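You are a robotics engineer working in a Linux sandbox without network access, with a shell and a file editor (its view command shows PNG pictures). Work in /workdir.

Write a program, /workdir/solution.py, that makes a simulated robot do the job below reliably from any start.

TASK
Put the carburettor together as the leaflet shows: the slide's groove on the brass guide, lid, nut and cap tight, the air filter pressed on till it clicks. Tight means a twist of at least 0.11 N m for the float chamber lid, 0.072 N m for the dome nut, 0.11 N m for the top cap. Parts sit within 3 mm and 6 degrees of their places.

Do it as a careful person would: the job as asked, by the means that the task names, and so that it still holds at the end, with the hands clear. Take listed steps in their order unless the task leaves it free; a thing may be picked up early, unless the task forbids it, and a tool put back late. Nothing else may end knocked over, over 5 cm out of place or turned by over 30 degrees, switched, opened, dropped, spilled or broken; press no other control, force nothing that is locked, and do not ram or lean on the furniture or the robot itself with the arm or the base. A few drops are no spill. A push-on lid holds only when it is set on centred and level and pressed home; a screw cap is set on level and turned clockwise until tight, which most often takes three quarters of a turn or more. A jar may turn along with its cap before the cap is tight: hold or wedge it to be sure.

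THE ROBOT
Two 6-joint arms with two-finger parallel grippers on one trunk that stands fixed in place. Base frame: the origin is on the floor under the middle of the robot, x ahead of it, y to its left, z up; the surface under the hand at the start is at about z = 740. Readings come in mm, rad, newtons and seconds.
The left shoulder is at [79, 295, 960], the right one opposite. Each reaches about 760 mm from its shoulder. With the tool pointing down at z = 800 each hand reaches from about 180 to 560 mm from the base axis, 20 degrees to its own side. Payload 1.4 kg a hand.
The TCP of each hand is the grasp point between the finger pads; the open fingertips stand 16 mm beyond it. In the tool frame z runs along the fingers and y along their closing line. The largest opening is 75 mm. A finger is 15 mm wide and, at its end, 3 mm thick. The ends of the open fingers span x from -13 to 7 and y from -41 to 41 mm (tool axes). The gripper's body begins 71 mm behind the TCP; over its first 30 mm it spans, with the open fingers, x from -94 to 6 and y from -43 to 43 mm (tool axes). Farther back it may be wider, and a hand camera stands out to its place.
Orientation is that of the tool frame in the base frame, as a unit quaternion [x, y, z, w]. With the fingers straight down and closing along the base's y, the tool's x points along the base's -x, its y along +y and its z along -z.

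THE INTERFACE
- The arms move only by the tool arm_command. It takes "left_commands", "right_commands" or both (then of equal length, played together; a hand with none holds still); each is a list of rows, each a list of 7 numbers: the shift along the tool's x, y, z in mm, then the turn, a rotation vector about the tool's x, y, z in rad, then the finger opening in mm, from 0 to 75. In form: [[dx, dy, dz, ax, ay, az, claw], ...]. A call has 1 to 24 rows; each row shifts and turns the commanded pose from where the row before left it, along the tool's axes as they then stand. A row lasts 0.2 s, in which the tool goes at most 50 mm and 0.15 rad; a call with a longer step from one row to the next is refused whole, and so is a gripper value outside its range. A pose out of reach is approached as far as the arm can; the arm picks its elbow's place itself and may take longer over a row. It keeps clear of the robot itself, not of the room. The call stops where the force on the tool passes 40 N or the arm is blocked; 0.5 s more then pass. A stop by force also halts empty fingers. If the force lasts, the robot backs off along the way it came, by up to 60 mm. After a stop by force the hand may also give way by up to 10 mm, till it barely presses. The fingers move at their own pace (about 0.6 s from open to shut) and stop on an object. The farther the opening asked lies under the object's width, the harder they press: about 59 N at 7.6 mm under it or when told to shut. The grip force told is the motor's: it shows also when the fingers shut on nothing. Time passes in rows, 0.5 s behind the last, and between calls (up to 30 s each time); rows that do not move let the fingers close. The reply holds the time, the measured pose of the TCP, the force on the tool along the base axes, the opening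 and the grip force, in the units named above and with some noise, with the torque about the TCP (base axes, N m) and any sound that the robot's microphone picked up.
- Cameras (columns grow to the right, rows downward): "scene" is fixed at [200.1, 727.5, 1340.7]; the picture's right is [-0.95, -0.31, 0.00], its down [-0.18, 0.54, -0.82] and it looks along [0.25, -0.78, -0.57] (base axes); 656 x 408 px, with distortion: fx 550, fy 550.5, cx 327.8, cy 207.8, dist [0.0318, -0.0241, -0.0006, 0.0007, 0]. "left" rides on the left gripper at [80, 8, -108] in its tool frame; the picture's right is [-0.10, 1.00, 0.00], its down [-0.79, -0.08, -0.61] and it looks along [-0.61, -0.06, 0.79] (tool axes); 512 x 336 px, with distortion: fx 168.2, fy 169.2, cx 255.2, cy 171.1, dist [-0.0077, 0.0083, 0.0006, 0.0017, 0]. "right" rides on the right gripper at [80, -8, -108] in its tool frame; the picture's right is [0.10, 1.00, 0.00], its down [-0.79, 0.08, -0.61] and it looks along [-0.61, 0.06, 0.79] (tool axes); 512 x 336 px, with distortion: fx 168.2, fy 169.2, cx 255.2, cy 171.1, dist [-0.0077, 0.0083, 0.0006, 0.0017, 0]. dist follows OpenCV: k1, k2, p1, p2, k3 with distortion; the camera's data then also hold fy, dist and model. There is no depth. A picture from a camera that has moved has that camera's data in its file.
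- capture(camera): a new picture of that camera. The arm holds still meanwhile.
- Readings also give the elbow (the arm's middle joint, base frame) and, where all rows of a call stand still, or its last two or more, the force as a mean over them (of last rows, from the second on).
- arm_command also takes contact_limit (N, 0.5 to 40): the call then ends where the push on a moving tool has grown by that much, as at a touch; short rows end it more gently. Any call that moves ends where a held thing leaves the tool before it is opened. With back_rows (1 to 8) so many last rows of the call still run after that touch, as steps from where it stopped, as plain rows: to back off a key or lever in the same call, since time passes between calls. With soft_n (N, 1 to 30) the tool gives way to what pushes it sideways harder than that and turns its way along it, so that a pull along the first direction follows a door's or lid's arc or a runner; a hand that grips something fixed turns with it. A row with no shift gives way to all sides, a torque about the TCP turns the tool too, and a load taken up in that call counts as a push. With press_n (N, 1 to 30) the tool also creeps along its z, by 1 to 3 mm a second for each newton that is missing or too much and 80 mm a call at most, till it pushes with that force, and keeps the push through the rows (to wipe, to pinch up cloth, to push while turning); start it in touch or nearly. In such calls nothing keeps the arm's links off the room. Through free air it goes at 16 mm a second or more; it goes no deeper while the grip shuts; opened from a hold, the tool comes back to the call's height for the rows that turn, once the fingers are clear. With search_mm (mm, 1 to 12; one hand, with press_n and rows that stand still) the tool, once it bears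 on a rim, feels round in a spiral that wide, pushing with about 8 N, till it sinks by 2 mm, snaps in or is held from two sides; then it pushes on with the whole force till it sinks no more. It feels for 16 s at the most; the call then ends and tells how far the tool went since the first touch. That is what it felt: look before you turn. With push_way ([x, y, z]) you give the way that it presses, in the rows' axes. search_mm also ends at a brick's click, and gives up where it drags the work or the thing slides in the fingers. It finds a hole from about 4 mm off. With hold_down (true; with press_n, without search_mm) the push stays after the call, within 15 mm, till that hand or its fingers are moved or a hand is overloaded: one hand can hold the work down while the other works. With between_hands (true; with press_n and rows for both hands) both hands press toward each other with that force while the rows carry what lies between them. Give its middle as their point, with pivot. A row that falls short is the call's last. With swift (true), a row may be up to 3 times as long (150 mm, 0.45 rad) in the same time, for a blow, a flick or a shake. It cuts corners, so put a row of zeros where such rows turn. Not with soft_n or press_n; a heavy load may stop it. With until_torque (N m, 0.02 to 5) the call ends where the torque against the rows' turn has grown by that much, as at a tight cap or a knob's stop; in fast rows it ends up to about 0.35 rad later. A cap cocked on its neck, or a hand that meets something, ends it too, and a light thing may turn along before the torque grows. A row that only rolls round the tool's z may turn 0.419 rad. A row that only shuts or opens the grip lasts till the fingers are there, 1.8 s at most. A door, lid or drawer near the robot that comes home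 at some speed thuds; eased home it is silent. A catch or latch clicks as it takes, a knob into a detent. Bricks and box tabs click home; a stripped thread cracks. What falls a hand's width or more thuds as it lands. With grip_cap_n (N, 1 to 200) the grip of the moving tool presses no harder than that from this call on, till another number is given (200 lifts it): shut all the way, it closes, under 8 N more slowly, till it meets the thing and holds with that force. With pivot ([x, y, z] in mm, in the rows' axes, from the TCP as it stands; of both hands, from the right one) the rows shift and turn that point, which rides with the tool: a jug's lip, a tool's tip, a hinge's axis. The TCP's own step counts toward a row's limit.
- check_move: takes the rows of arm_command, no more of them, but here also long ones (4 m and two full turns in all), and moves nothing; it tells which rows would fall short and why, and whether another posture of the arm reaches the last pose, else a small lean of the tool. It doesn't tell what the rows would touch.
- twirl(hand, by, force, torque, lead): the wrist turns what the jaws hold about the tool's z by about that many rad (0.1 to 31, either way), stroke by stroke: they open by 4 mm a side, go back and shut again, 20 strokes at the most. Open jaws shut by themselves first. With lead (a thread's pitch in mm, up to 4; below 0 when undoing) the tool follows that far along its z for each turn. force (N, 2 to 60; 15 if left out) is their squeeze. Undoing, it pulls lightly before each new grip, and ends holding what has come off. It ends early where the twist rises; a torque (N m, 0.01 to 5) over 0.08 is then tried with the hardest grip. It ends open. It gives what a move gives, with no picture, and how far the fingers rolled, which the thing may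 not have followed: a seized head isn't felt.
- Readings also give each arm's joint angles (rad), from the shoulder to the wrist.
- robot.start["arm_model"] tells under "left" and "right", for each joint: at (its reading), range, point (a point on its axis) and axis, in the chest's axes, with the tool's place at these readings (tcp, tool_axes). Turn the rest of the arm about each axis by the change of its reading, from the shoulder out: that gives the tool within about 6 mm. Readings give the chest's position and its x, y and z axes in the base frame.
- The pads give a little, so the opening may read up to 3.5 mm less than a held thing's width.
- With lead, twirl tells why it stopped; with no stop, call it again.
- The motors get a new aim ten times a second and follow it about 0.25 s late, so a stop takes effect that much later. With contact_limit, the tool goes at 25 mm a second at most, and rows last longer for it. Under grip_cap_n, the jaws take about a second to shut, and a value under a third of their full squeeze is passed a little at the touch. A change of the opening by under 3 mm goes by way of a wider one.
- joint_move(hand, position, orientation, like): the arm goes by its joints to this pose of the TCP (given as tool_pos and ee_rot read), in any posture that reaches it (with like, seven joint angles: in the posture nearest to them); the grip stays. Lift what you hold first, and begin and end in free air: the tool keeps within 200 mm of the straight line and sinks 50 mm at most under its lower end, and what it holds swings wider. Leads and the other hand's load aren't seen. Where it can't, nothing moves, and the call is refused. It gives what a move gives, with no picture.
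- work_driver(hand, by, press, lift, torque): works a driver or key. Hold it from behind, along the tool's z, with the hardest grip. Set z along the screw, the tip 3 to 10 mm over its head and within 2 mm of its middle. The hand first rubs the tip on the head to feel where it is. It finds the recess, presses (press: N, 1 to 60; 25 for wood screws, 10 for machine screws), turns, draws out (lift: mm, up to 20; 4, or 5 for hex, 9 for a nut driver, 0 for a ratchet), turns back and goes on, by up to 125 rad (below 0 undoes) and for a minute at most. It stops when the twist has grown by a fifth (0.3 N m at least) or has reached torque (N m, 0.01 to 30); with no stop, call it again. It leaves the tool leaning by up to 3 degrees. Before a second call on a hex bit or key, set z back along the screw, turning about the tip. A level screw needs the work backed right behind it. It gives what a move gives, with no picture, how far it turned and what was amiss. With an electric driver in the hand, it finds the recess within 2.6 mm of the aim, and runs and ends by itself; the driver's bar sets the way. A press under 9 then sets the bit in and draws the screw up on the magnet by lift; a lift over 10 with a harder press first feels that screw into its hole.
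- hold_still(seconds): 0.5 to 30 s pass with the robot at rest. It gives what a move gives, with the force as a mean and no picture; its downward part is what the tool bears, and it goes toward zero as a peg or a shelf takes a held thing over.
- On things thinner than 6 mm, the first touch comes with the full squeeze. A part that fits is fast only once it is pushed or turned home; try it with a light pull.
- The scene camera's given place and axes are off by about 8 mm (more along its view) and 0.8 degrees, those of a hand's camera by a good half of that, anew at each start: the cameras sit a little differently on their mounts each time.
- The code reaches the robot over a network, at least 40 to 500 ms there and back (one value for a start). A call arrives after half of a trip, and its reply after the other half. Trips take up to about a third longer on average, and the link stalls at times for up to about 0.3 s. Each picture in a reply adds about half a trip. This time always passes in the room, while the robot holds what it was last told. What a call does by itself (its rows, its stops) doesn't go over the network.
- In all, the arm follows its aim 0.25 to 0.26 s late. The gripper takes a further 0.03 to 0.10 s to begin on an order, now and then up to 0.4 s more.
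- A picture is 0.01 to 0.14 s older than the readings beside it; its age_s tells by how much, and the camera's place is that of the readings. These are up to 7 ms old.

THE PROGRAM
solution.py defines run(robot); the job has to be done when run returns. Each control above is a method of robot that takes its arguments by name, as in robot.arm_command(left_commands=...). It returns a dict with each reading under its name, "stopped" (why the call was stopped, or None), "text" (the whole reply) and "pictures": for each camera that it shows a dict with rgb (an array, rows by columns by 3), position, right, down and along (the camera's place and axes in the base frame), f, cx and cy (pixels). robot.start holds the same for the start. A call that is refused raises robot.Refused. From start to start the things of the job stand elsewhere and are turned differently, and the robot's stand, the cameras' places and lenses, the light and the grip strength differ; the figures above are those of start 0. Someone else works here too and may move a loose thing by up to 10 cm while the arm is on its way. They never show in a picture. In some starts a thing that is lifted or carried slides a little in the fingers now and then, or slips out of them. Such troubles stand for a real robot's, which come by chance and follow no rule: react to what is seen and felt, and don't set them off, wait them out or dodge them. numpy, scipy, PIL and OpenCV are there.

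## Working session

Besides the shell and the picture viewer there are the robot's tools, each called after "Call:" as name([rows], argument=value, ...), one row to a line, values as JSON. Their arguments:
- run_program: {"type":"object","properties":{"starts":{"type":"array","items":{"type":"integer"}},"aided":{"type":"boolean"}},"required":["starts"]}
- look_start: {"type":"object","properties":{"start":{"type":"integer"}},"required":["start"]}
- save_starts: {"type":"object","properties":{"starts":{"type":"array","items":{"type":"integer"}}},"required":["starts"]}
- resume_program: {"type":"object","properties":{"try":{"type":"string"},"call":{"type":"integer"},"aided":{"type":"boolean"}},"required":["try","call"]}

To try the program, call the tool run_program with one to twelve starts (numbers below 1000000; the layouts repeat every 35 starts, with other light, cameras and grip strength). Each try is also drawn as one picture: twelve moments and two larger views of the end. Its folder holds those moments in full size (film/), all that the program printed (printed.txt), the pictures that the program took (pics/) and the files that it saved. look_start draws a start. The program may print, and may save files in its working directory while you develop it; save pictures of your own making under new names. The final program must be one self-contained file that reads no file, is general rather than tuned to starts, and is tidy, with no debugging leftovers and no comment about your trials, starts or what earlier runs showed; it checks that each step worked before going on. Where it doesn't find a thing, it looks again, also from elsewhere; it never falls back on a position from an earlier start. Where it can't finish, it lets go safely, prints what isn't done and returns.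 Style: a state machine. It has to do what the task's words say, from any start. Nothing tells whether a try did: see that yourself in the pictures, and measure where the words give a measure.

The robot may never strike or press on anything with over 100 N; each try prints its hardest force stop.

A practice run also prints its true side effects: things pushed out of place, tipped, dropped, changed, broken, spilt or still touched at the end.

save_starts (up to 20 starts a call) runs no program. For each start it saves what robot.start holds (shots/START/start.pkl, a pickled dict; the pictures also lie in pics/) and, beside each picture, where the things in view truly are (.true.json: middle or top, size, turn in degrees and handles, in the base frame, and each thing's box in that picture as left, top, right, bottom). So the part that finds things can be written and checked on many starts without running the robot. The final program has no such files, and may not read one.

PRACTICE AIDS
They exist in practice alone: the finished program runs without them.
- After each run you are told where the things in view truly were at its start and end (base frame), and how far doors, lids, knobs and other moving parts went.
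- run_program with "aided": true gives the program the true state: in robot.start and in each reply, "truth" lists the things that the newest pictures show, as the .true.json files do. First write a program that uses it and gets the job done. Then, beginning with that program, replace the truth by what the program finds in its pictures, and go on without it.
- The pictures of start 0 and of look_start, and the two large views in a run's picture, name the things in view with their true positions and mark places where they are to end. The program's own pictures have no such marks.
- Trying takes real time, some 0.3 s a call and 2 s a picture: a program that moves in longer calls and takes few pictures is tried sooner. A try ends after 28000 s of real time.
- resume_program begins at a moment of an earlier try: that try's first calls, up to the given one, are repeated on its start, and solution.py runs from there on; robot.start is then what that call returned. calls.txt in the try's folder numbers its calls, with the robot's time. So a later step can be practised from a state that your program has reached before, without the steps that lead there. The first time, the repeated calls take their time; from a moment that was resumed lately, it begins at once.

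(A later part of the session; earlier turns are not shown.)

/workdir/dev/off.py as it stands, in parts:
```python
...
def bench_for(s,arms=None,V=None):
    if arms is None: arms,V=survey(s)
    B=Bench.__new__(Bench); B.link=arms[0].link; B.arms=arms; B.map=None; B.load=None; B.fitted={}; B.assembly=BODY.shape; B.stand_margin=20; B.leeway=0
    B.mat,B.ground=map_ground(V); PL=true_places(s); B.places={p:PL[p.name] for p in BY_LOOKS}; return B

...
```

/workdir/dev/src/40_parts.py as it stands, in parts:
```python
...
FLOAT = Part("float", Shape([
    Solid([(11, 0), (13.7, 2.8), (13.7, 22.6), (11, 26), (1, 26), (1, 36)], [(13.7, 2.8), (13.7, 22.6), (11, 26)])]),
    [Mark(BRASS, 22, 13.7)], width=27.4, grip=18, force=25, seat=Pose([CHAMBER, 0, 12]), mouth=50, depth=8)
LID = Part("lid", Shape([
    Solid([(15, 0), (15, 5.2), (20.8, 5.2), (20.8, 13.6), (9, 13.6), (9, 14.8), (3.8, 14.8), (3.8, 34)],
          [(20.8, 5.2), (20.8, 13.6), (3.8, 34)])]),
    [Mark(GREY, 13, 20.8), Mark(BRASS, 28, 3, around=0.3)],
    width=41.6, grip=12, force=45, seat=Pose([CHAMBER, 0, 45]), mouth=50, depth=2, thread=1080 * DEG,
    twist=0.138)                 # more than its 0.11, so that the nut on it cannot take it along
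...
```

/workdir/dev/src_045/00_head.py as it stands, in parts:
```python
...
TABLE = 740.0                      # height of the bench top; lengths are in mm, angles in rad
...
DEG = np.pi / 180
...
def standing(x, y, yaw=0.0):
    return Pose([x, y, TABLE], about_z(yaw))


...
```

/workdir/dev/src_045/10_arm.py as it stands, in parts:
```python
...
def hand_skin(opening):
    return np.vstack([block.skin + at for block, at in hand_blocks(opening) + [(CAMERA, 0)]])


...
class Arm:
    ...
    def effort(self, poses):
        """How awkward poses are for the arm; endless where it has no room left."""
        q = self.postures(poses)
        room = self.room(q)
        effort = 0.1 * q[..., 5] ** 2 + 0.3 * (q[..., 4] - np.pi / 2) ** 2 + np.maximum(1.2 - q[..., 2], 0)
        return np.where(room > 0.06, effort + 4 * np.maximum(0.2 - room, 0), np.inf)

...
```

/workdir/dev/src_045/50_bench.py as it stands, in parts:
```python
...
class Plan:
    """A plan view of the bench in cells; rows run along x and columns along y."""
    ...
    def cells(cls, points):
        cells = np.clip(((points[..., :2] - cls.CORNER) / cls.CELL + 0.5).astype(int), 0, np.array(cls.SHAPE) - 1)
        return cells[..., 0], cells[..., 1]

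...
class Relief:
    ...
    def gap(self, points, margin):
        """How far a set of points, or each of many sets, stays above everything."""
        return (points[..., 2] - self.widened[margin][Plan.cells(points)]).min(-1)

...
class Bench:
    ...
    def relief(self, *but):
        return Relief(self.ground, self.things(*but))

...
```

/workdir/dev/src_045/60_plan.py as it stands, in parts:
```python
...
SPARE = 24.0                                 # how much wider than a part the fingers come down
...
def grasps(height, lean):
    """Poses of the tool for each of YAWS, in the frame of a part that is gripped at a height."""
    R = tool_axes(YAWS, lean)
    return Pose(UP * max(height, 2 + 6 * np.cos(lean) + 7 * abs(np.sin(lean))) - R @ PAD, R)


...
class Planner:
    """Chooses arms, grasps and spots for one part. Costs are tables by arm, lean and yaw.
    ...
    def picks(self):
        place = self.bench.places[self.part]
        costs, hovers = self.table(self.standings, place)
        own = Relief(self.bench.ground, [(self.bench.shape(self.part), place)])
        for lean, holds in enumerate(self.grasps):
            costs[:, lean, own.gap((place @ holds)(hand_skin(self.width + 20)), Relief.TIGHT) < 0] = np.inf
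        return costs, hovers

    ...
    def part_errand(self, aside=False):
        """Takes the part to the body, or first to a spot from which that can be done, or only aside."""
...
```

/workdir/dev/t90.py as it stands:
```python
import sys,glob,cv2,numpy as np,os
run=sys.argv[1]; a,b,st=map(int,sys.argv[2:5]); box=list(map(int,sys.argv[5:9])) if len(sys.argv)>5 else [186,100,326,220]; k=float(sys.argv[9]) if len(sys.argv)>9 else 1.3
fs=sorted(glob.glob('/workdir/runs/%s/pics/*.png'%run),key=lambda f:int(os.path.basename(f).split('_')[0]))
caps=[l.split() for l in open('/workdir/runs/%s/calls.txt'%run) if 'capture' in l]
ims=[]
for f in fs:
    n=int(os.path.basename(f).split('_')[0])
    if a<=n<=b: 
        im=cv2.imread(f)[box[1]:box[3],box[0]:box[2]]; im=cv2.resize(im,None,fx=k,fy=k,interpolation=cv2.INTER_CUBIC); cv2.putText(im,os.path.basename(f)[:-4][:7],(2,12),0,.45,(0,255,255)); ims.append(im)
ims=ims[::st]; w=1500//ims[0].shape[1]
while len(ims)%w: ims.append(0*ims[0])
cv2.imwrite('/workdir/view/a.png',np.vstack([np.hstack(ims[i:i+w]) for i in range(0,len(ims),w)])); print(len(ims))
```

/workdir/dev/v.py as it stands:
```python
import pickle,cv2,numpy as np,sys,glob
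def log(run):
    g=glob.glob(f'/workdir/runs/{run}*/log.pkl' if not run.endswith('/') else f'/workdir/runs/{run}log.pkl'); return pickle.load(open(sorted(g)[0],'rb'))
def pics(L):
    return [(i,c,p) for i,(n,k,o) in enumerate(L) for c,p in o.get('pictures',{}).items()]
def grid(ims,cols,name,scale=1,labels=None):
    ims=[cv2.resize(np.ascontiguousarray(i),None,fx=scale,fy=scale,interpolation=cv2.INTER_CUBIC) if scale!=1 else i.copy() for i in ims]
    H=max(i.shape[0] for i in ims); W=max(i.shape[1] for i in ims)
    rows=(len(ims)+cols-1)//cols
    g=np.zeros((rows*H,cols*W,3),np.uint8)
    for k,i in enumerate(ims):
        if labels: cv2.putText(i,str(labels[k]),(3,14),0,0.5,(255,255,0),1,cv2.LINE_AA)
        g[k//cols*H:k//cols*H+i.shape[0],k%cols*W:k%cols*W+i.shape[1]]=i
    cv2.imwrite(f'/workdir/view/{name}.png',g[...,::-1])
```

View /workdir/view/a.png

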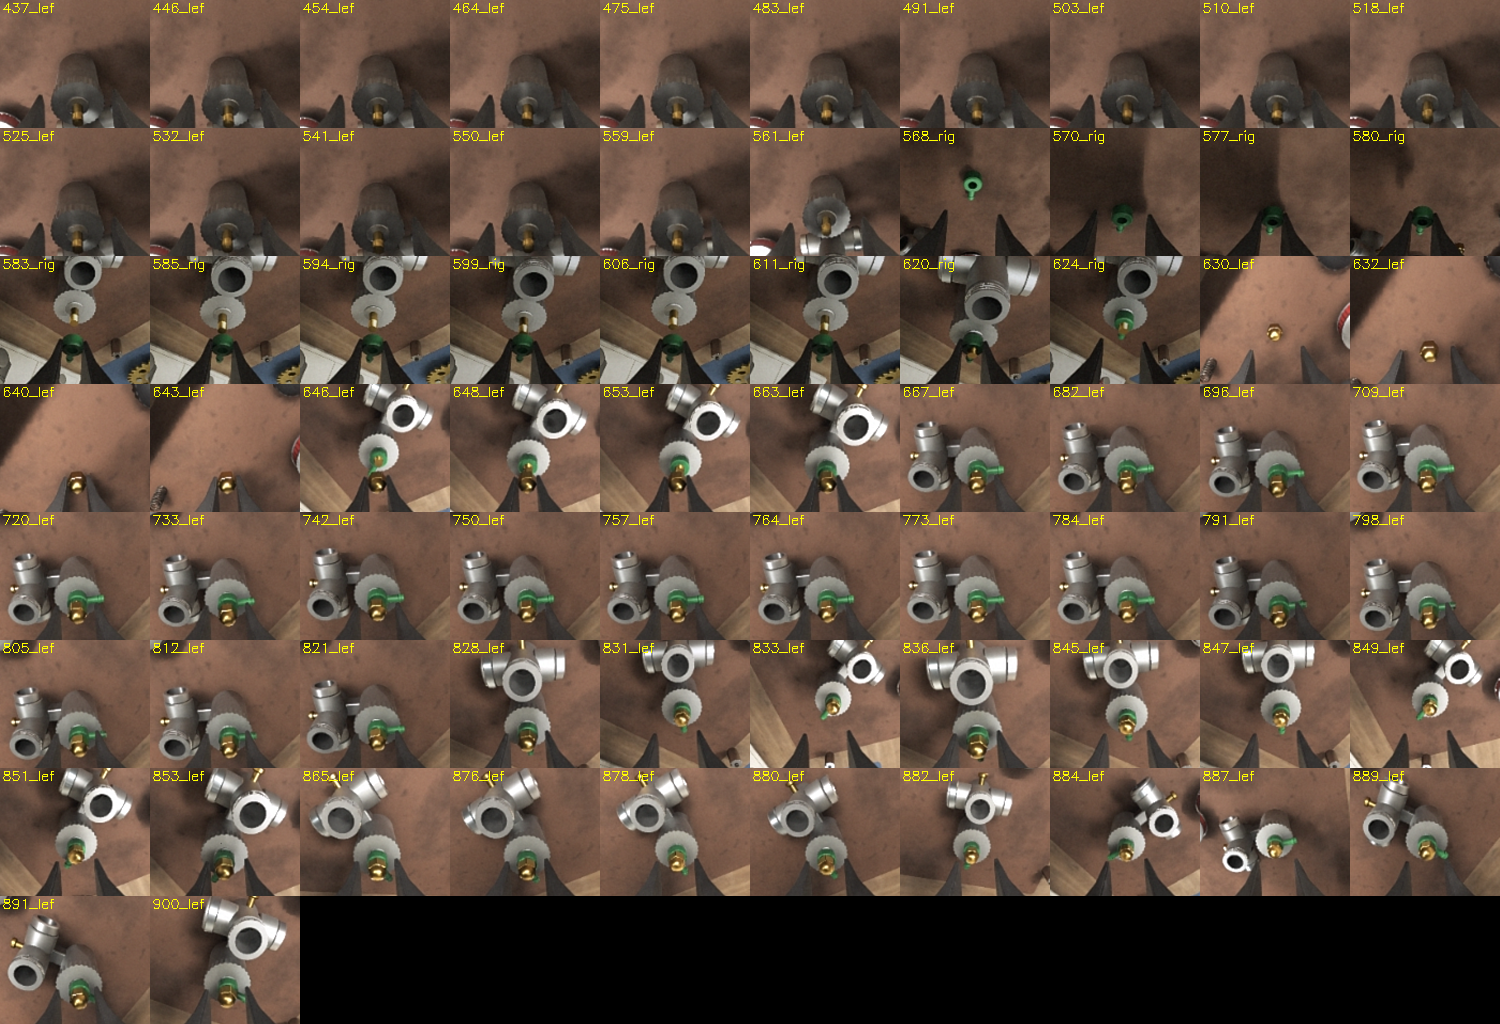

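```bash
cd /workdir/dev; python t90.py 045_start317 845 1300 1 196 80 316 200 1.04
```

```text
96
```

View /workdir/view/a.png

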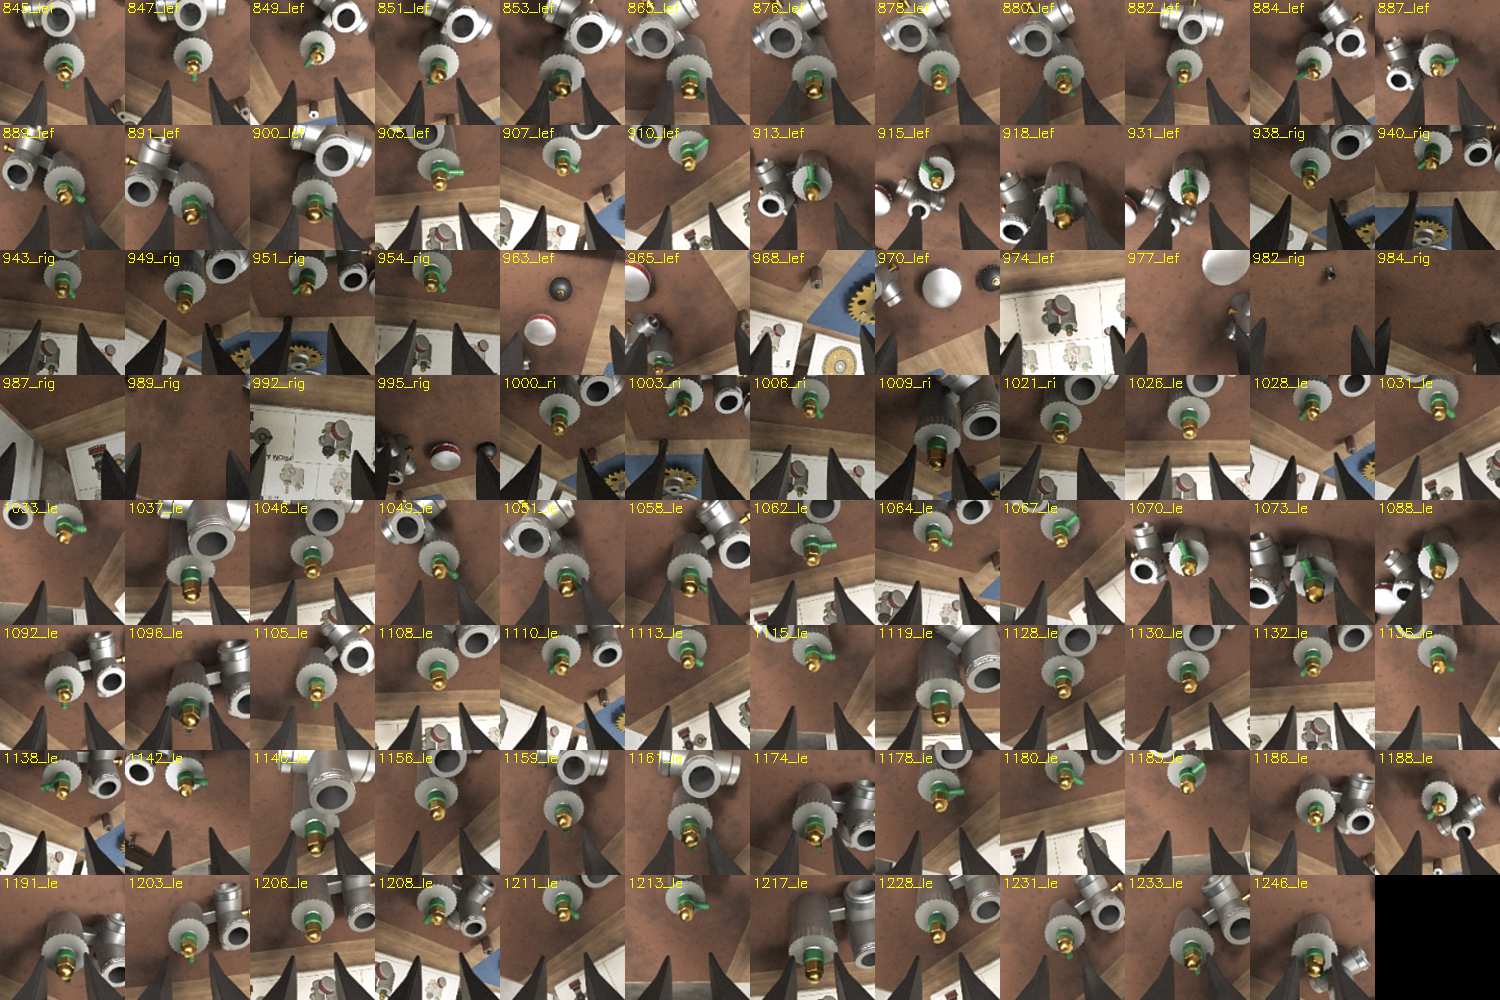

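```bash
cd /workdir/dev; cat ../runs/045_start348/printed.txt | head -2; grep capture ../runs/045_start348/calls.txt | wc -l;  python t90.py 045_start348 560 1250 1 196 80 316 200 1.04
```

```text
REACH: a pose is out of reach
REACH: a pose is out of reach
281
132
```

View /workdir/view/a.png

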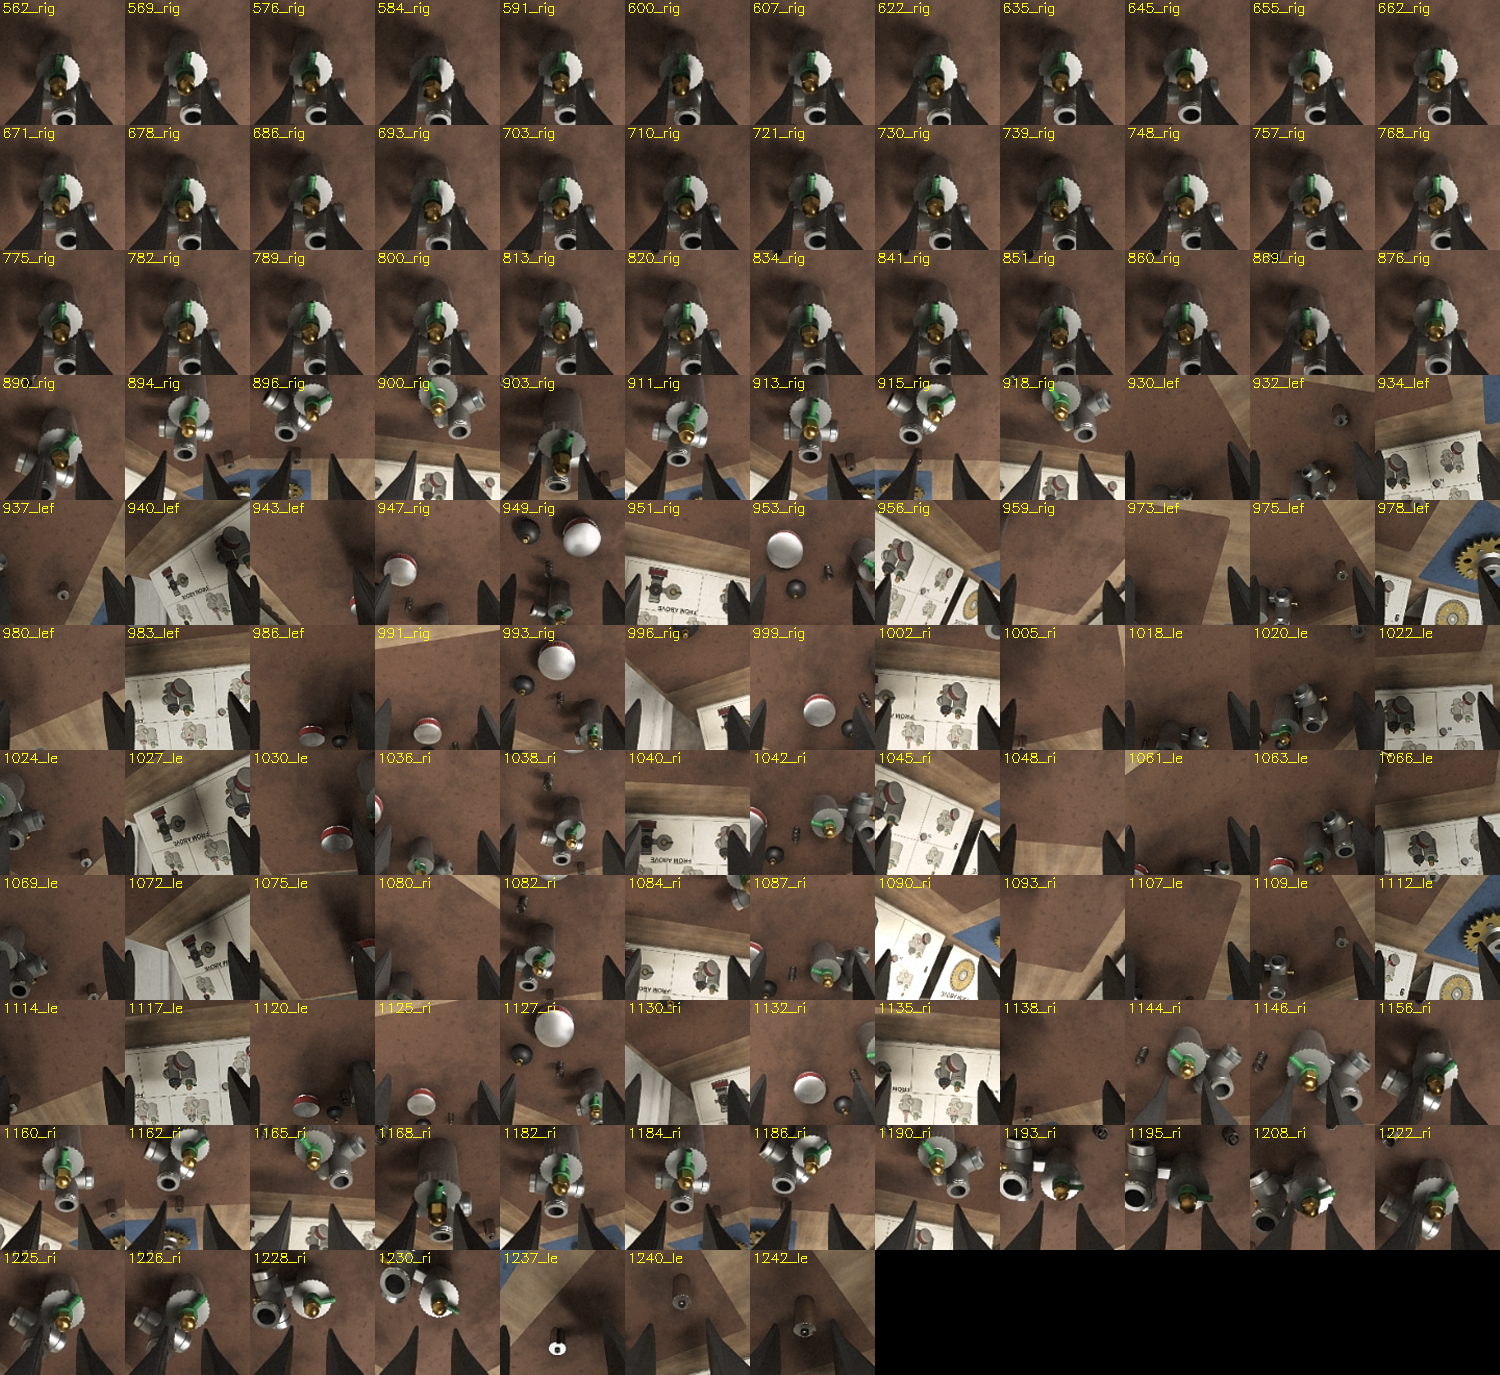

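View /workdir/runs/045_start336/film.png

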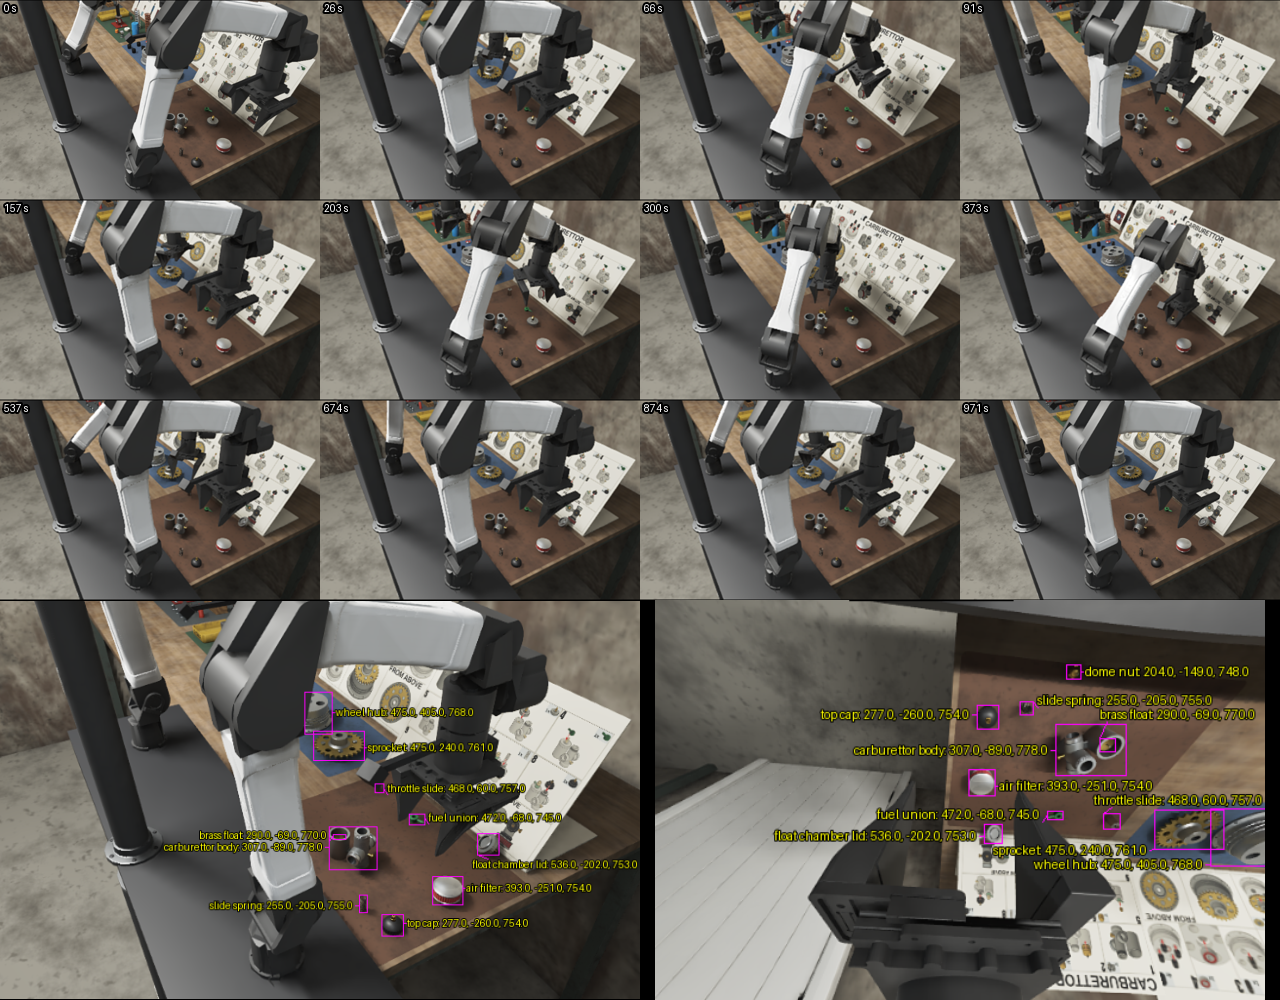

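```bash
cd /workdir/dev; ls -d ../runs/*start21 ../runs/*start56 ../runs/*start91 ../runs/*start126 2>/dev/null; cat off.py | head -40; sed -n 136,254p src/60_plan.py; grep -n "def hand_skin" -B12 -A22 src/10_arm.py
```

```text
../runs/007_start21
../runs/040_start56
import sys,glob,pickle,json,time; sys.path.insert(0,'/workdir/dev')
from v import grid,log,pics
for f in sorted(glob.glob('/workdir/dev/src/*.py')): exec(compile(open(f).read(),f,'exec'))
np.set_printoptions(precision=2, suppress=True, linewidth=170)
SURV=[0,1,9,13,16,17,19,20,21,23,31,33]
def truth(s):
    T={}
    for f in glob.glob(f'/workdir/shots/{s%35}/pics/*.true.json'):
        for t in json.load(open(f))['things']: T[t['name'].split()[-1]]=t
    return T
class FakeRobot:
    def __init__(s,L): s.start=L[0][2]
def load_views(L,sides=('left','right')):
    link=Link(FakeRobot(L)); arms={s:Arm(link,s) for s in sides}; cast={s:grey_of_gripper(L[0][2]['pictures'][s]) for s in arms}; V=[]
    for i,(n,k,o) in enumerate(L):
        if 'left_tool_pos' in o: link.readings=o
        if 'aim' in o: arms[[x[:-9] for x in k if x.endswith('_commands')][0]].aim=o['aim']
        if n=='capture' and k['camera'] in arms:
            a=arms[k['camera']]; v=View(o['pictures'][a.side],a); v.i=i; V.append(v)
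    return list(arms.values()),V
def show(v): return np.clip(255*(v.rgb/255)**.75,0,255).astype(np.uint8)
def upright(v,X,half=30,px=8):
    X=np.array(X,float); a=X-v.pose.p; d=length(a); a/=d; r=unit(np.cross(a,UP)); dn=np.cross(a,r)
    u,w=np.meshgrid(np.arange(-half*px,half*px)/px,np.arange(-half*px,half*px)/px)
    uv=v.project(X+u[...,None]*r+w[...,None]*dn).astype(np.float32)
    im=cv2.remap(show(v),uv,None,cv2.INTER_CUBIC)
    def pr(P):
        Y=np.array(P)-v.pose.p; return np.stack([Y@r,Y@dn],-1)/(Y@a)[...,None]*d*px+half*px
    return im,pr
def draw(im,pts,col=(0,255,255),r=12):
    for p in np.reshape(pts,(-1,2)):
        if np.isfinite(p).all() and np.abs(p).max()<1e4: cv2.circle(im,tuple(int(v) for v in np.round(p*16)),r,col,-1,cv2.LINE_AA,4)
def tpose(n,t): return standing(*t['centre'][:2],t['yaw']*DEG)@Pose({'body':[21,-4,0],'union':[7,0,0]}.get(n,[0,0,0]))
def near(V,X,n):
    ok=[v for v in V if v.shows(np.array([X],float))[0]]
    return sorted(ok,key=lambda v:length(v.pose.p-X))[:n]
def overlay(v,things,X,half=30,px=6):
    im,pr=upright(v,X,half,px)
    for shape,pose in things: draw(im,pr(pose(seen_edges(v,shape,pose)[0])))
    return im

    def push_efforts(self, arm, bodies):
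        other, waiting = self.bench.other(arm), bodies @ FILTER.seat @ PUSH_GRASP.raised(PUSH_GAP)
        return (arm.effort(bodies @ FILTER.seat @ PUSH_GRASP) + arm.effort(waiting.raised(40))
                + other.effort(bodies @ BRACE) + other.effort(bodies @ BRACE @ Pose([0, 0, -BRACE_RUN])))

    def push_cost(self, arm, body):
        """The cost of pushing the filter on with one arm while the other holds the body."""
        other, effort = self.bench.other(arm), self.push_efforts(arm, body)
        if np.isinf(effort):
            return np.inf
        pushing, bracing = body @ FILTER.seat @ PUSH_GRASP, body @ BRACE
        gap = gap_between(arm, arm.postures(pushing), other, other.postures(bracing))
        points = np.vstack([pushing(hand_skin(75)), bracing(hand_skin(BRACE_OPENING))])
        off_stand = min(hand.stand_gap(hand.postures(pose[None]), 75)[0] for hand, pose in
                        ((arm, pushing @ Pose([0, 0, -50])), (other, bracing @ Pose([0, 0, -BRACE_RUN]))))
        clear = self.bare.gap(points, Relief.WIDE) > 0 and off_stand > self.bench.stand_margin + 10
        return effort + 0.02 * max(35 - gap, 0) if clear and gap > -5 else np.inf

    def work_efforts(self, step, bodies):
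        """How awkward this step and the next ones are with the body at each of the places."""
        if step is FILTER:
            return np.min([self.push_efforts(arm, bodies) for arm in self.bench.arms], 0)
        efforts = []
        for arm in self.bench.arms:
            outward = np.arctan2(*(bodies.p - arm.base).T[1::-1])
            tools = [Pose(bodies([[x, 0, 150]])[:, 0], tool_axes(outward)) for x in (0, CHAMBER)]
            if step in (FLOAT, LID):
                tools += [bodies @ LID.seat @ grasps(LID.grip + 40, 0)[yaw] for yaw in (9, 15)]
            efforts.append(sum(arm.effort(tool) for tool in tools))
        return np.min(efforts, 0) + 0.2 * np.minimum(np.max(efforts, 0), 5)

    def room_for(self, step, bodies, space):
        """How far the body stays from other things, also when it turns along at the end of the next thread."""
        screwed = [part for part in STEPS[STEPS.index(step):] if part.thread][:1]
        discs = [FOOTPRINT * [1, 1, 0]]
        for part in screwed:
            discs += [part.seat.p + (discs[0] - part.seat.p) @ about_z(angle * DEG) for angle in (25, 50)]
        return (space[Plan.cells(bodies(np.vstack(discs)))] - np.tile(FOOTPRINT[:, 2], len(discs))).min(-1)

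    def work_cost(self, body):
        costs = self.fit_costs(body)
        return (costs if self.part is FILTER else costs[:, 0]).min() - self.bench.leeway

    def workable(self):
        """Whether the part can be fitted with the body where it stands."""
        body = self.bench.places[BODY]
        roomy = not self.part.thread or self.room_for(self.part, body, self.space(BODY, self.part)) > 0
        return roomy and self.work_cost(body) < 3.5

    # -- errands

    def picks(self):
        place = self.bench.places[self.part]
        costs, hovers = self.table(self.standings, place)
        own = Relief(self.bench.ground, [(self.bench.shape(self.part), place)])
        for lean, holds in enumerate(self.grasps):
            costs[:, lean, own.gap((place @ holds)(hand_skin(self.width + 20)), Relief.TIGHT) < 0] = np.inf
        return costs, hovers

    def chained(self, costs, then):
        """The cost of each grasp with what follows it; a round part may be turned at will in between."""
        return costs + (then if self.part.keyed else then.min(2, keepdims=True))

    def station(self, place, costs, hovers):
        """The cheapest grasp of the part at a place."""
        arm, lean, yaw = best = np.unravel_index(costs.argmin(), costs.shape)
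        return Station(self.bench.arms[arm], place @ self.grasps[lean][yaw], hovers[best])

    def errand(self, costs, hovers, spot=None):
        return Errand(self.part, self.station(self.bench.places[self.part], costs, hovers), spot)

    def free_spots(self):
        """Places on the mat with room for the part, the handiest first."""
        spots = np.array([(x, y, TABLE) for x in range(240, 560, 20) for y in range(-200, 201, 20)], float)
        spots = spots[self.space(self.part)[Plan.cells(spots)] > self.bench.shape(self.part).radius + 14]
        return [Pose(spot) for spot in sorted(spots, key=lambda spot: np.hypot(spot[0] - 370, 0.7 * spot[1]))]

    def part_errand(self, aside=False):
        """Takes the part to the body, or first to a spot from which that can be done, or only aside."""
        picks, hovers = self.picks()
        fits = np.zeros(picks.shape) if aside else self.fit_costs(self.bench.places[BODY])
        direct = self.chained(picks, fits) + (np.inf if aside else 0)
        options = [(direct.min() - 3, direct, None)] if np.isfinite(direct.min()) else []
        for spot in self.free_spots() if direct.min() > 4 and np.isfinite(picks.min()) else []:
            there, best = self.table(self.standings, spot)[0], (np.inf, None, None)
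            for steps, yaw in enumerate(YAWS if self.part.keyed else [0.0]):
                turned = np.roll(there, -steps, 2)
                first = self.chained(picks, turned)
                total = first.min() + self.chained(turned, fits).min()
                best = min(best, (total, first, spot @ Pose(R=about_z(yaw))), key=lambda option: option[0])
            options += [best] if np.isfinite(best[0]) else []
            if len(options) >= 10:
                break
        if not options:
            return None
        _, costs, spot = min(options, key=lambda option: option[0])
        return self.errand(costs, hovers, spot)

    def body_errand(self, step):
        """Takes the body to where a step can be done, or at least nearer to the middle."""
        picks, hovers = self.picks()
        picks[:, -1] += 5
        centres = np.array([(x, y, TABLE) for x in range(290, 500, 10) for y in range(-180, 181, 10)], float)
        bodies = turned_places(centres, YAWS)
        room = self.room_for(step, bodies, self.space(BODY))
        bodies, room = bodies[room > 5], room[room > 5]
        carry = np.min([picks[i, lean, yaw] + arm.effort(bodies @ self.grasps[lean][yaw].raised(45))
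                        for i, arm in enumerate(self.bench.arms) for lean, yaw in np.argwhere(np.isfinite(picks[i]))]
                       + [np.full(len(room), np.inf)], 0)
        off_middle = np.hypot(bodies.p[:, 0] - 390, bodies.p[:, 1]) / 100
        efforts, worker = self.work_efforts(step, bodies), Planner(self.bench, step, without=BODY)
        ranks = np.minimum(efforts, 20 + 5 * off_middle) + 0.3 * off_middle + carry / 3 + 2 / room
        for index in np.argsort(ranks)[:np.isfinite(ranks).sum()]:
            body = bodies[index]
            if efforts[index] < 20 and worker.work_cost(body) > 3:
                continue
            costs = self.chained(picks, self.table(self.standings, body)[0])
            if np.isfinite(costs.min()):
47-class Hand:
48-    """A hand at one place and opening."""
49-
50-    def __init__(self, pose, opening):
51-        self.pose, self.blocks = pose, hand_blocks(opening)
52-        self.to_tool = pose.inverse()
53-
54-    def hides(self, points, eye, margin=1.2):
55-        points, eye = self.to_tool(points), self.to_tool(eye)
56-        return np.any([block.hides(points - at, eye - at, margin) for block, at in self.blocks], 0)
57-
58-
59:def hand_skin(opening):
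60-    return np.vstack([block.skin + at for block, at in hand_blocks(opening) + [(CAMERA, 0)]])
61-
62-
63-# ---------------------------------------------------------------- the arms
64-
65-STAND_FRONT, STAND_TOP, COLUMN = 150.0, 848.0, 45.0     # the robot's own stand, and the radius of an arm's foot
66-
67-
68-class Link:
69-    """The robot's controls; keeps the newest readings and listens."""
70-
71-    def __init__(self, robot):
72-        self.robot = robot
73-        self.readings = robot.start
74-        self.clicked = False        # whether a catch has been heard to take, and not to let go since
75-        self.arms = []
76-
77-    def move(self, **arguments):
78-        """Sends rows; returns why they were cut short, if they were. That leaves both arms' aims unknown."""
79-        reply = self.call("arm_command", **arguments)
80-        fault = reply["stopped"] or next((reply[key] for key in reply if "reach" in key), None)
81-        for arm in self.arms if fault else []:
```

```bash
cd /workdir/dev; cat t19.py | head -30; ls ../runs/040_start56 | head -20 | tr '\n' ' '; sed -n 40,70p off.py; grep -n "def effort" -A22 src/10_arm.py;  python t90.py 045_start336 180 260 1 0 0 512 336 0.72; cp ../view/a.png ../view/b.png
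```

```text
# dry-run of the planner over the layouts
from off import *
import off
B=bench_for(0); G={s:pickle.load(open('ground%d.pkl'%s,'rb')) for s in SURV}
def layout(s):
    T=truth(s); B.fitted={}; B.assembly=BODY.shape
    if s in G:
        B.mat,B.ground=G[s]; PL=true_places(s); B.places={p:PL[p.name] for p in BY_LOOKS}
        for p in (SLIDE,): B.places[p]=Pose(B.places[p].p,about_z(T[p.name]['yaw']*DEG))
        return
    B.places={p:tpose(p.name,T[p.name]) for p in BY_LOOKS}; c=np.array([P.p for P in B.places.values()]); m=(c.max(0)+c.min(0))/2
    X,Y=np.mgrid[:Plan.SHAPE[0],:Plan.SHAPE[1]]*2+Plan.CORNER[:,None,None]; B.mat=(abs(X-m[0])<170)&(abs(Y-m[1])<210)
    B.ground=np.float32(TABLE+np.clip(1.9*(X-(T['leaflet']['centre'][0]-96 if 'leaflet' in T and T['leaflet']['name'][0]=='c' else m[0]+230)),0,270))
def tag(st): return '%s%d'%(st.arm.side[0].upper(),round(np.arcsin(st.pose.R[2,0])/-DEG))
rng=np.random.default_rng(0)
for s in eval(sys.argv[1]):
    layout(s); out=''; t=time.time(); n=0
    try:
        for part in STEPS:
            for k in range(6):
                e=Planner(B,part).next_errand(); n+=1
                P=B.places.pop(e.part); P=P if e.part.keyed else Pose(P.p,about_z(heading(e.grasp.pose.R[:,1])-np.pi/2)); L=Load(e.part,e.grasp.arm,e.grasp.pose.inverse()@P)
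                if e.part is FILTER and e.spot is None: out+=' fil:'+tag(e.grasp); break
                st=Planner(B,e.part).delivery(L,e.spot); assert st,'no delivery '+e.part.name
                if e.spot is None:
                    out+=' %s:%s'%(part.name[:3],tag(st))
                    if part.thread:
                        pl=Planner(B,part); c,sp=pl.spans(L.arm,B.places[BODY],pl.grasps[0]); out+='/%d'%round(sp[c.argmin()]/DEG)
                        B.places[BODY]=B.places[BODY].turned_about(B.places[BODY](part.seat.p),-UP*rng.uniform(10,45)*DEG)
                    break
calls.pkl calls.txt ck0034.pkl ck0111.pkl ck0339.pkl ck0384.pkl ck0435.pkl ck0747.pkl ck0784.pkl ck0824.pkl ck0941.pkl ck0973.pkl ck1004.pkl film film.png log.txt pics printed.txt solution.py views.pkl     return im
def survey(s):
    arms,V=load_views(log('007_start%d/'%s)); A,poses=pickle.load(open('/workdir/dev/cal%d.pkl'%s,'rb'))
    for a,(e,m) in zip(arms,A): a.errors=e; a.seen_mount=Pose(*m)
    V=[v for v in V if v.i in poses]
    for v in V: v.pose=Pose(*poses[v.i])
    return arms,V
def true_places(s): return {n:Pose(*p) for n,p in pickle.load(open('/workdir/dev/places%d.pkl'%s,'rb')).items()}
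def note(*a): pass
DEBUG=None
def bench_for(s,arms=None,V=None):
    if arms is None: arms,V=survey(s)
    B=Bench.__new__(Bench); B.link=arms[0].link; B.arms=arms; B.map=None; B.load=None; B.fitted={}; B.assembly=BODY.shape; B.stand_margin=20; B.leeway=0
    B.mat,B.ground=map_ground(V); PL=true_places(s); B.places={p:PL[p.name] for p in BY_LOOKS}; return B

def records(run):
    f=open('/workdir/runs/%s/views.pkl'%run,'rb'); R=[]
    while True:
        try: R.append(pickle.load(f))
        except EOFError: return R
PART={p.name:p for p in BY_LOOKS+[p.twin for p in BY_LOOKS if p.twin]}
class FakeArm:
    def __init__(s,r): s.side=r['side']; s.q=r['q']; s.opening=r['opening']; s.mount=Pose(*r['mount']); s.cast=r['cast']; s.pose=Pose(*r['pose'])@s.mount.inverse()
import functools,os
@functools.lru_cache(None)
def picmap(run):
    d='/workdir/runs/%s/'%run; ns=sorted(r['n'] for r in records(run))
    fs=sorted((f[:-4] for f in os.listdir(d+'pics') if f.endswith('.png') and not f.startswith('000') and 'scene' not in f),key=lambda f:int(f.split('_')[0]))
    calls=[int(l.split()[0]) for l in open(d+'calls.txt') if l.split()[-1]=='capture']
    if len(calls)==len(fs): return dict(zip(calls,[d+'pics/'+f for f in fs]))
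    return dict(zip(ns[::-1],[d+'pics/'+f for f in fs[::-1]]))
205:    def effort(self, poses):
206-        """How awkward poses are for the arm; endless where it has no room left."""
207-        q = self.postures(poses)
208-        room = self.room(q)
209-        effort = 0.1 * q[..., 5] ** 2 + 0.3 * (q[..., 4] - np.pi / 2) ** 2 + np.maximum(1.2 - q[..., 2], 0)
210-        return np.where(room > 0.06, effort + 4 * np.maximum(0.2 - room, 0), np.inf)
211-
212-    def stand_gap(self, q, opening):
213-        """How far the hand stays from the robot's stand as the robot itself reckons it, for rows of readings."""
214-        tools = self.tool_at_zero
215-        for j in reversed(range(6)):
216-            R = Rotation.from_rotvec(np.outer(q[:, j] - self.zero[j], self.axes[j])).as_matrix()
217-            tools = Pose(self.points[j] - R @ self.points[j], R) @ tools
218-        points = tools(hand_skin(opening))
219-        ahead, above = points[..., 0] - STAND_FRONT, points[..., 2] - STAND_TOP
220-        gaps = np.where((ahead > 0) & (above > 0), np.hypot(ahead, above), np.maximum(ahead, above))
221-        return np.minimum(gaps, np.linalg.norm((points - self.base)[..., :2], axis=-1) - COLUMN).min(-1)
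222-
223-    def lifted(self, q, angle):
224-        """A low posture with the shoulder raised by an angle and the hand kept upright as far as it goes."""
225-        angle = angle * np.clip((TABLE + 230 - self.pose_at(q).p[2]) / 100, 0, 1)
226-        return np.minimum(q + angle * np.array([0, -1, 0, 1, 0, 0]), np.maximum(self.range[:, 1] - 0.05, q))
227-
20
```

View /workdir/view/b.png

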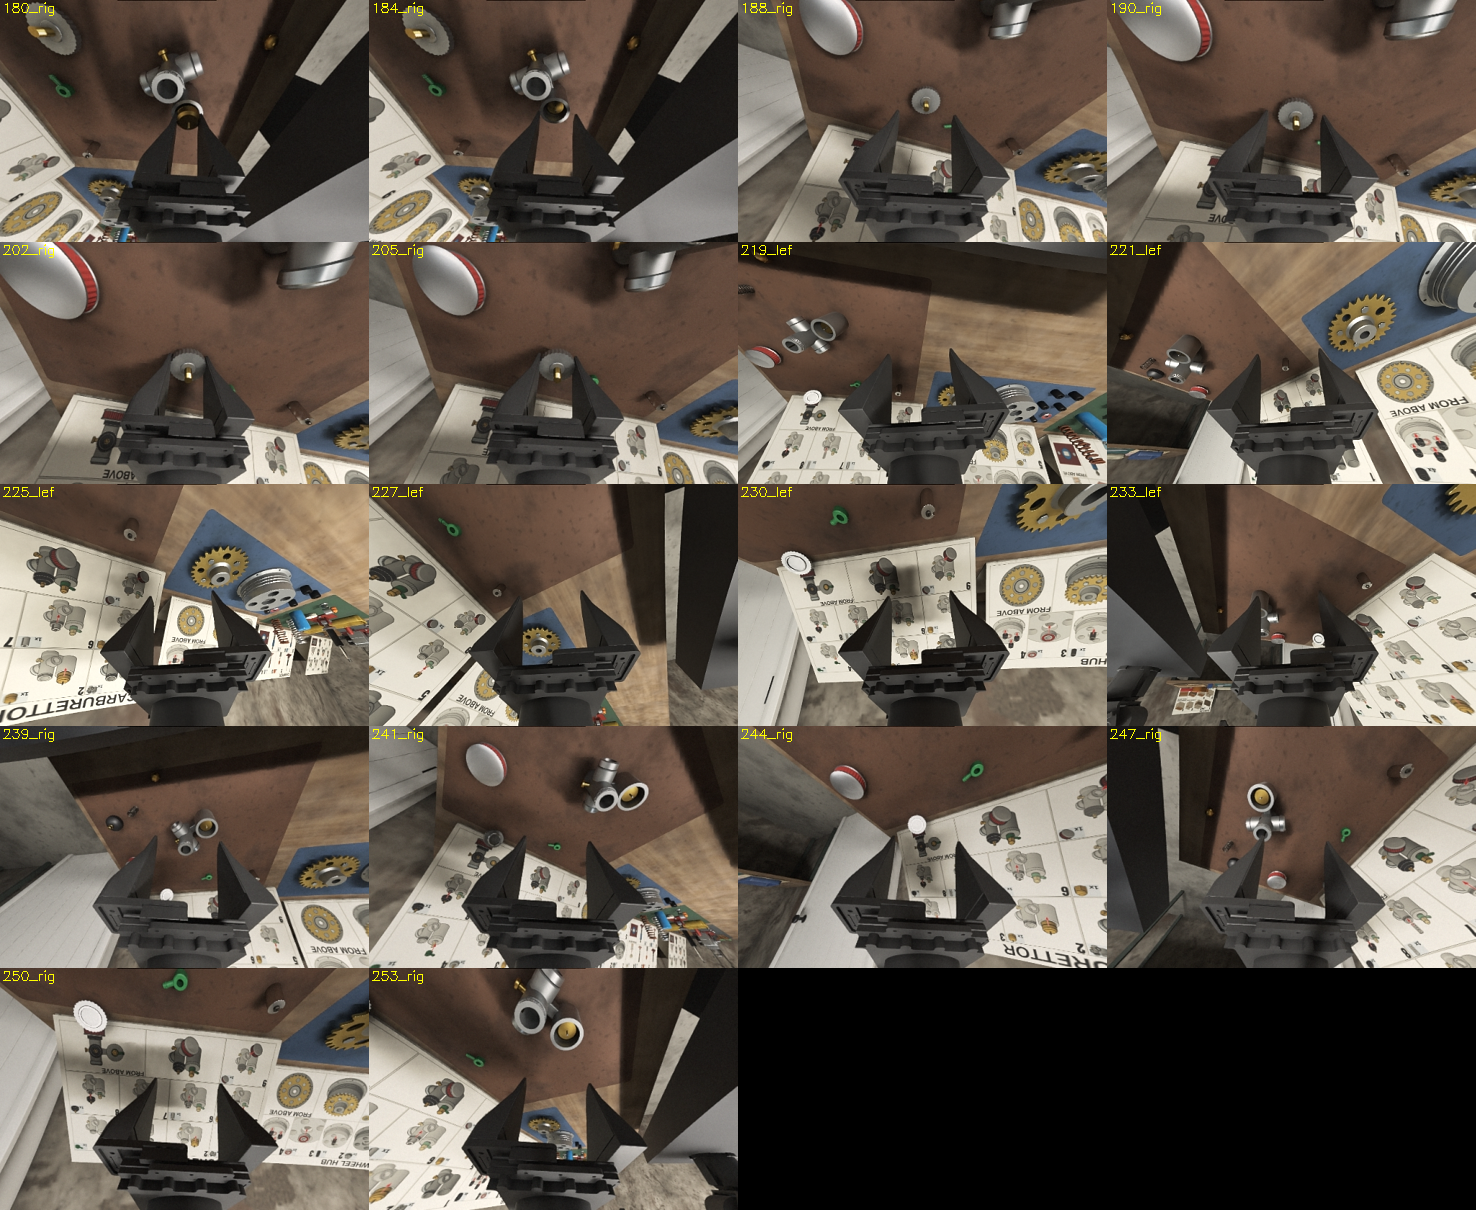

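```bash
cd /workdir/dev; cat > t91.py <<'E'
from off import *
B=bench_for(21); B.shunned=[]
B.places.pop(LID); B.places.pop(FLOAT)
for y in (-202,): print([ (x,int(B.ground[Plan.cells(np.array([x,y,0.]))]-TABLE)) for x in range(510,620,8)])
for x in (536,528,544):
  for yaw in range(0,360,30):
    B.places[LID.twin]=standing(x,-202,yaw*DEG); pl=Planner(B,LID.twin); picks,h=pl.picks(); P=B.places[LID.twin]
    s=''
    if x==536:
      for li in range(5):
        for k in (0,12):
            tool=P@pl.grasps[li][k]; pts=tool(hand_skin(min(pl.width+SPARE,75))); g=pl.relief.gap(pts,4); w=(pts[:,2]-pl.relief.widened[4][Plan.cells(pts)]).argmin()
            s+=' %s%4.0f'%('R' if np.isfinite(B.arms[1].effort(tool)) else '-',g)
    print(x,yaw,np.isfinite(picks).sum(),bool(pl.part_errand()),s)
E
python t91.py
```

```text
[(510, 0), (518, 0), (526, 0), (534, 0), (542, 0), (550, 22), (558, 38), (566, 53), (574, 68), (582, 83), (590, 98), (598, 114), (606, 129), (614, 144)]
536 0 1 True  - -97 - -55 R -15 --168 --167 -  12 R  10 --211 R  -7 --250
536 30 0 False  R-116 - -58 R -42 --159 --178 - -38 R -33 --211 R -31 --250
536 60 0 False  R -81 - -56 R -54 - -81 --129 - -57 R -52 --143 R -92 --198
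536 90 0 False  R -59 R -59 R -62 R -62 R -60 R -60 R -69 R -62 R-131 - -63
536 120 0 False  R -56 R -81 R -92 R -54 R -57 --133 --161 R -52 --218 R -55
536 150 0 False  - -57 R-116 --161 R -42 - -38 --178 --211 R -33 --250 R -31
536 180 1 True  - -55 - -97 --168 R -15 -  12 --167 --211 R  10 --250 R  -7
536 210 0 False  - -58 R-116 --159 R -42 - -38 --178 --211 R -33 --250 R -31
536 240 0 False  - -56 R -81 - -81 R -54 - -57 --129 --143 R -52 --198 R -92
536 270 0 False  R -59 R -59 R -62 R -62 R -60 R -60 R -62 R -69 - -63 R-131
536 300 0 False  R -81 R -56 R -54 R -92 --133 R -57 R -52 --161 R -55 --218
536 330 0 False  R-116 - -57 R -42 --161 --178 - -38 R -33 --211 R -31 --250
528 0 1 True 
528 30 0 False 
528 60 0 False 
528 90 0 False 
528 120 0 False 
528 150 0 False 
528 180 1 True 
528 210 0 False 
528 240 0 False 
528 270 0 False 
528 300 0 False 
528 330 0 False 
544 0 0 False 
544 30 0 False 
544 60 0 False 
544 90 0 False 
544 120 0 False 
544 150 0 False 
544 180 0 False 
544 210 0 False 
544 240 0 False 
544 270 0 False 
544 300 0 False 
544 330 0 False 
```

```bash
cd /workdir; cat > solution.py <<'E'
def run(robot):
    for name in ("left_ft_force", "left_ft_torque", "left_opening"):
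        print(name, robot.start.get(name))
E
sed -n '486,512p;792,818p' runs/045_start317/calls.txt | awk '{printf "%s:%s:%s ",$1,$2,substr($4,1,3)}'
```

```text
486:869.9:arm 487:871.5:arm 488:873.6:arm 489:874.7:arm 490:876.0:arm 491:876.2:cap 492:878.8:arm 493:880.3:arm 494:881.9:arm 495:883.0:arm 496:884.7:arm 497:886.8:arm 498:888.0:arm 499:889.3:arm 500:889.5:cap 501:892.1:arm 502:893.7:arm 503:895.2:arm 504:896.3:arm 505:898.2:arm 506:900.7:arm 507:902.2:arm 508:903.5:arm 509:903.7:cap 510:905.9:arm 511:906.1:cap 512:912.2:arm 792:1464.8:cap 793:1467.1:arm 794:1467.5:cap 795:1469.5:arm 796:1471.0:arm 797:1472.7:arm 798:1474.2:arm 799:1475.7:arm 800:1476.8:arm 801:1478.5:arm 802:1481.7:arm 803:1482.8:arm 804:1484.1:arm 805:1484.3:cap 806:1488.0:arm 807:1489.6:arm 808:1491.2:arm 809:1492.7:arm 810:1494.2:arm 811:1495.4:arm 812:1496.7:arm 813:1500.8:arm 814:1502.0:arm 815:1503.3:arm 816:1503.5:cap 817:1506.2:arm 818:1506.4:cap 
```

Call:
resume_program(try="045_start317", call=794, aided=true)

```text
start 317: the program ran to its end; ended at 1468 s after 0 calls; force stops 0; side effects: none; picture: runs/046_start317/film.png
truly, at the start (base frame, mm): carburettor body middle [424.0, 9.0, 778.0], turned -107.0 degrees; brass float middle [525.0, -129.0, 758.0], turned 70.0 degrees; fuel union middle [343.0, -94.0, 745.0], turned -90.0 degrees; throttle slide middle [482.0, 163.0, 757.0], turned -42.0 degrees; slide spring middle [244.0, -70.0, 755.0], turned -62.0 degrees; float chamber lid middle [415.0, -116.0, 757.0], turned -98.0 degrees; dome nut middle [274.0, 7.0, 748.0], turned -75.0 degrees; top cap middle [265.0, 94.0, 754.0], turned 6.0 degrees; air filter middle [329.0, 71.0, 754.0], turned 9.0 degrees; sprocket middle [475.0,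 290.0, 761.0], turned -70.0 degrees; carburettor leaflet middle [707.0, -7.0, 873.0], turned -89.0 degrees; wheel hub middle [475.0, 455.0, 768.0], turned -90.0 degrees
truly, at the end (base frame, mm): carburettor body middle [419.0, 18.0, 778.0], turned -144.0 degrees; fuel union middle [443.0, 41.0, 807.0], turned -145.0 degrees; throttle slide middle [482.0, 163.0, 757.0], turned -42.0 degrees; slide spring middle [244.0, -70.0, 755.0], turned -62.0 degrees; float chamber lid middle [437.0, 36.0, 802.0], turned 113.0 degrees; dome nut middle [437.0, 36.0, 820.0], turned 136.0 degrees; top cap middle [265.0, 94.0, 754.0], turned 6.0 degrees; air filter middle [329.0, 71.0, 754.0], turned 9.0 degrees; sprocket middle [475.0, 290.0, 761.0], turned -70.0 degrees; carburettor leaflet middle [707.0, -7.0, 873.0], turned -89.0 degrees; wheel hub middle [475.0, 455.0, 768.0], turned -90.0 degrees
left_ft_force [0.9, -1.5, 3.3]
left_ft_torque [-0.01, 0.21, 0.11]
left_opening 28.0
```

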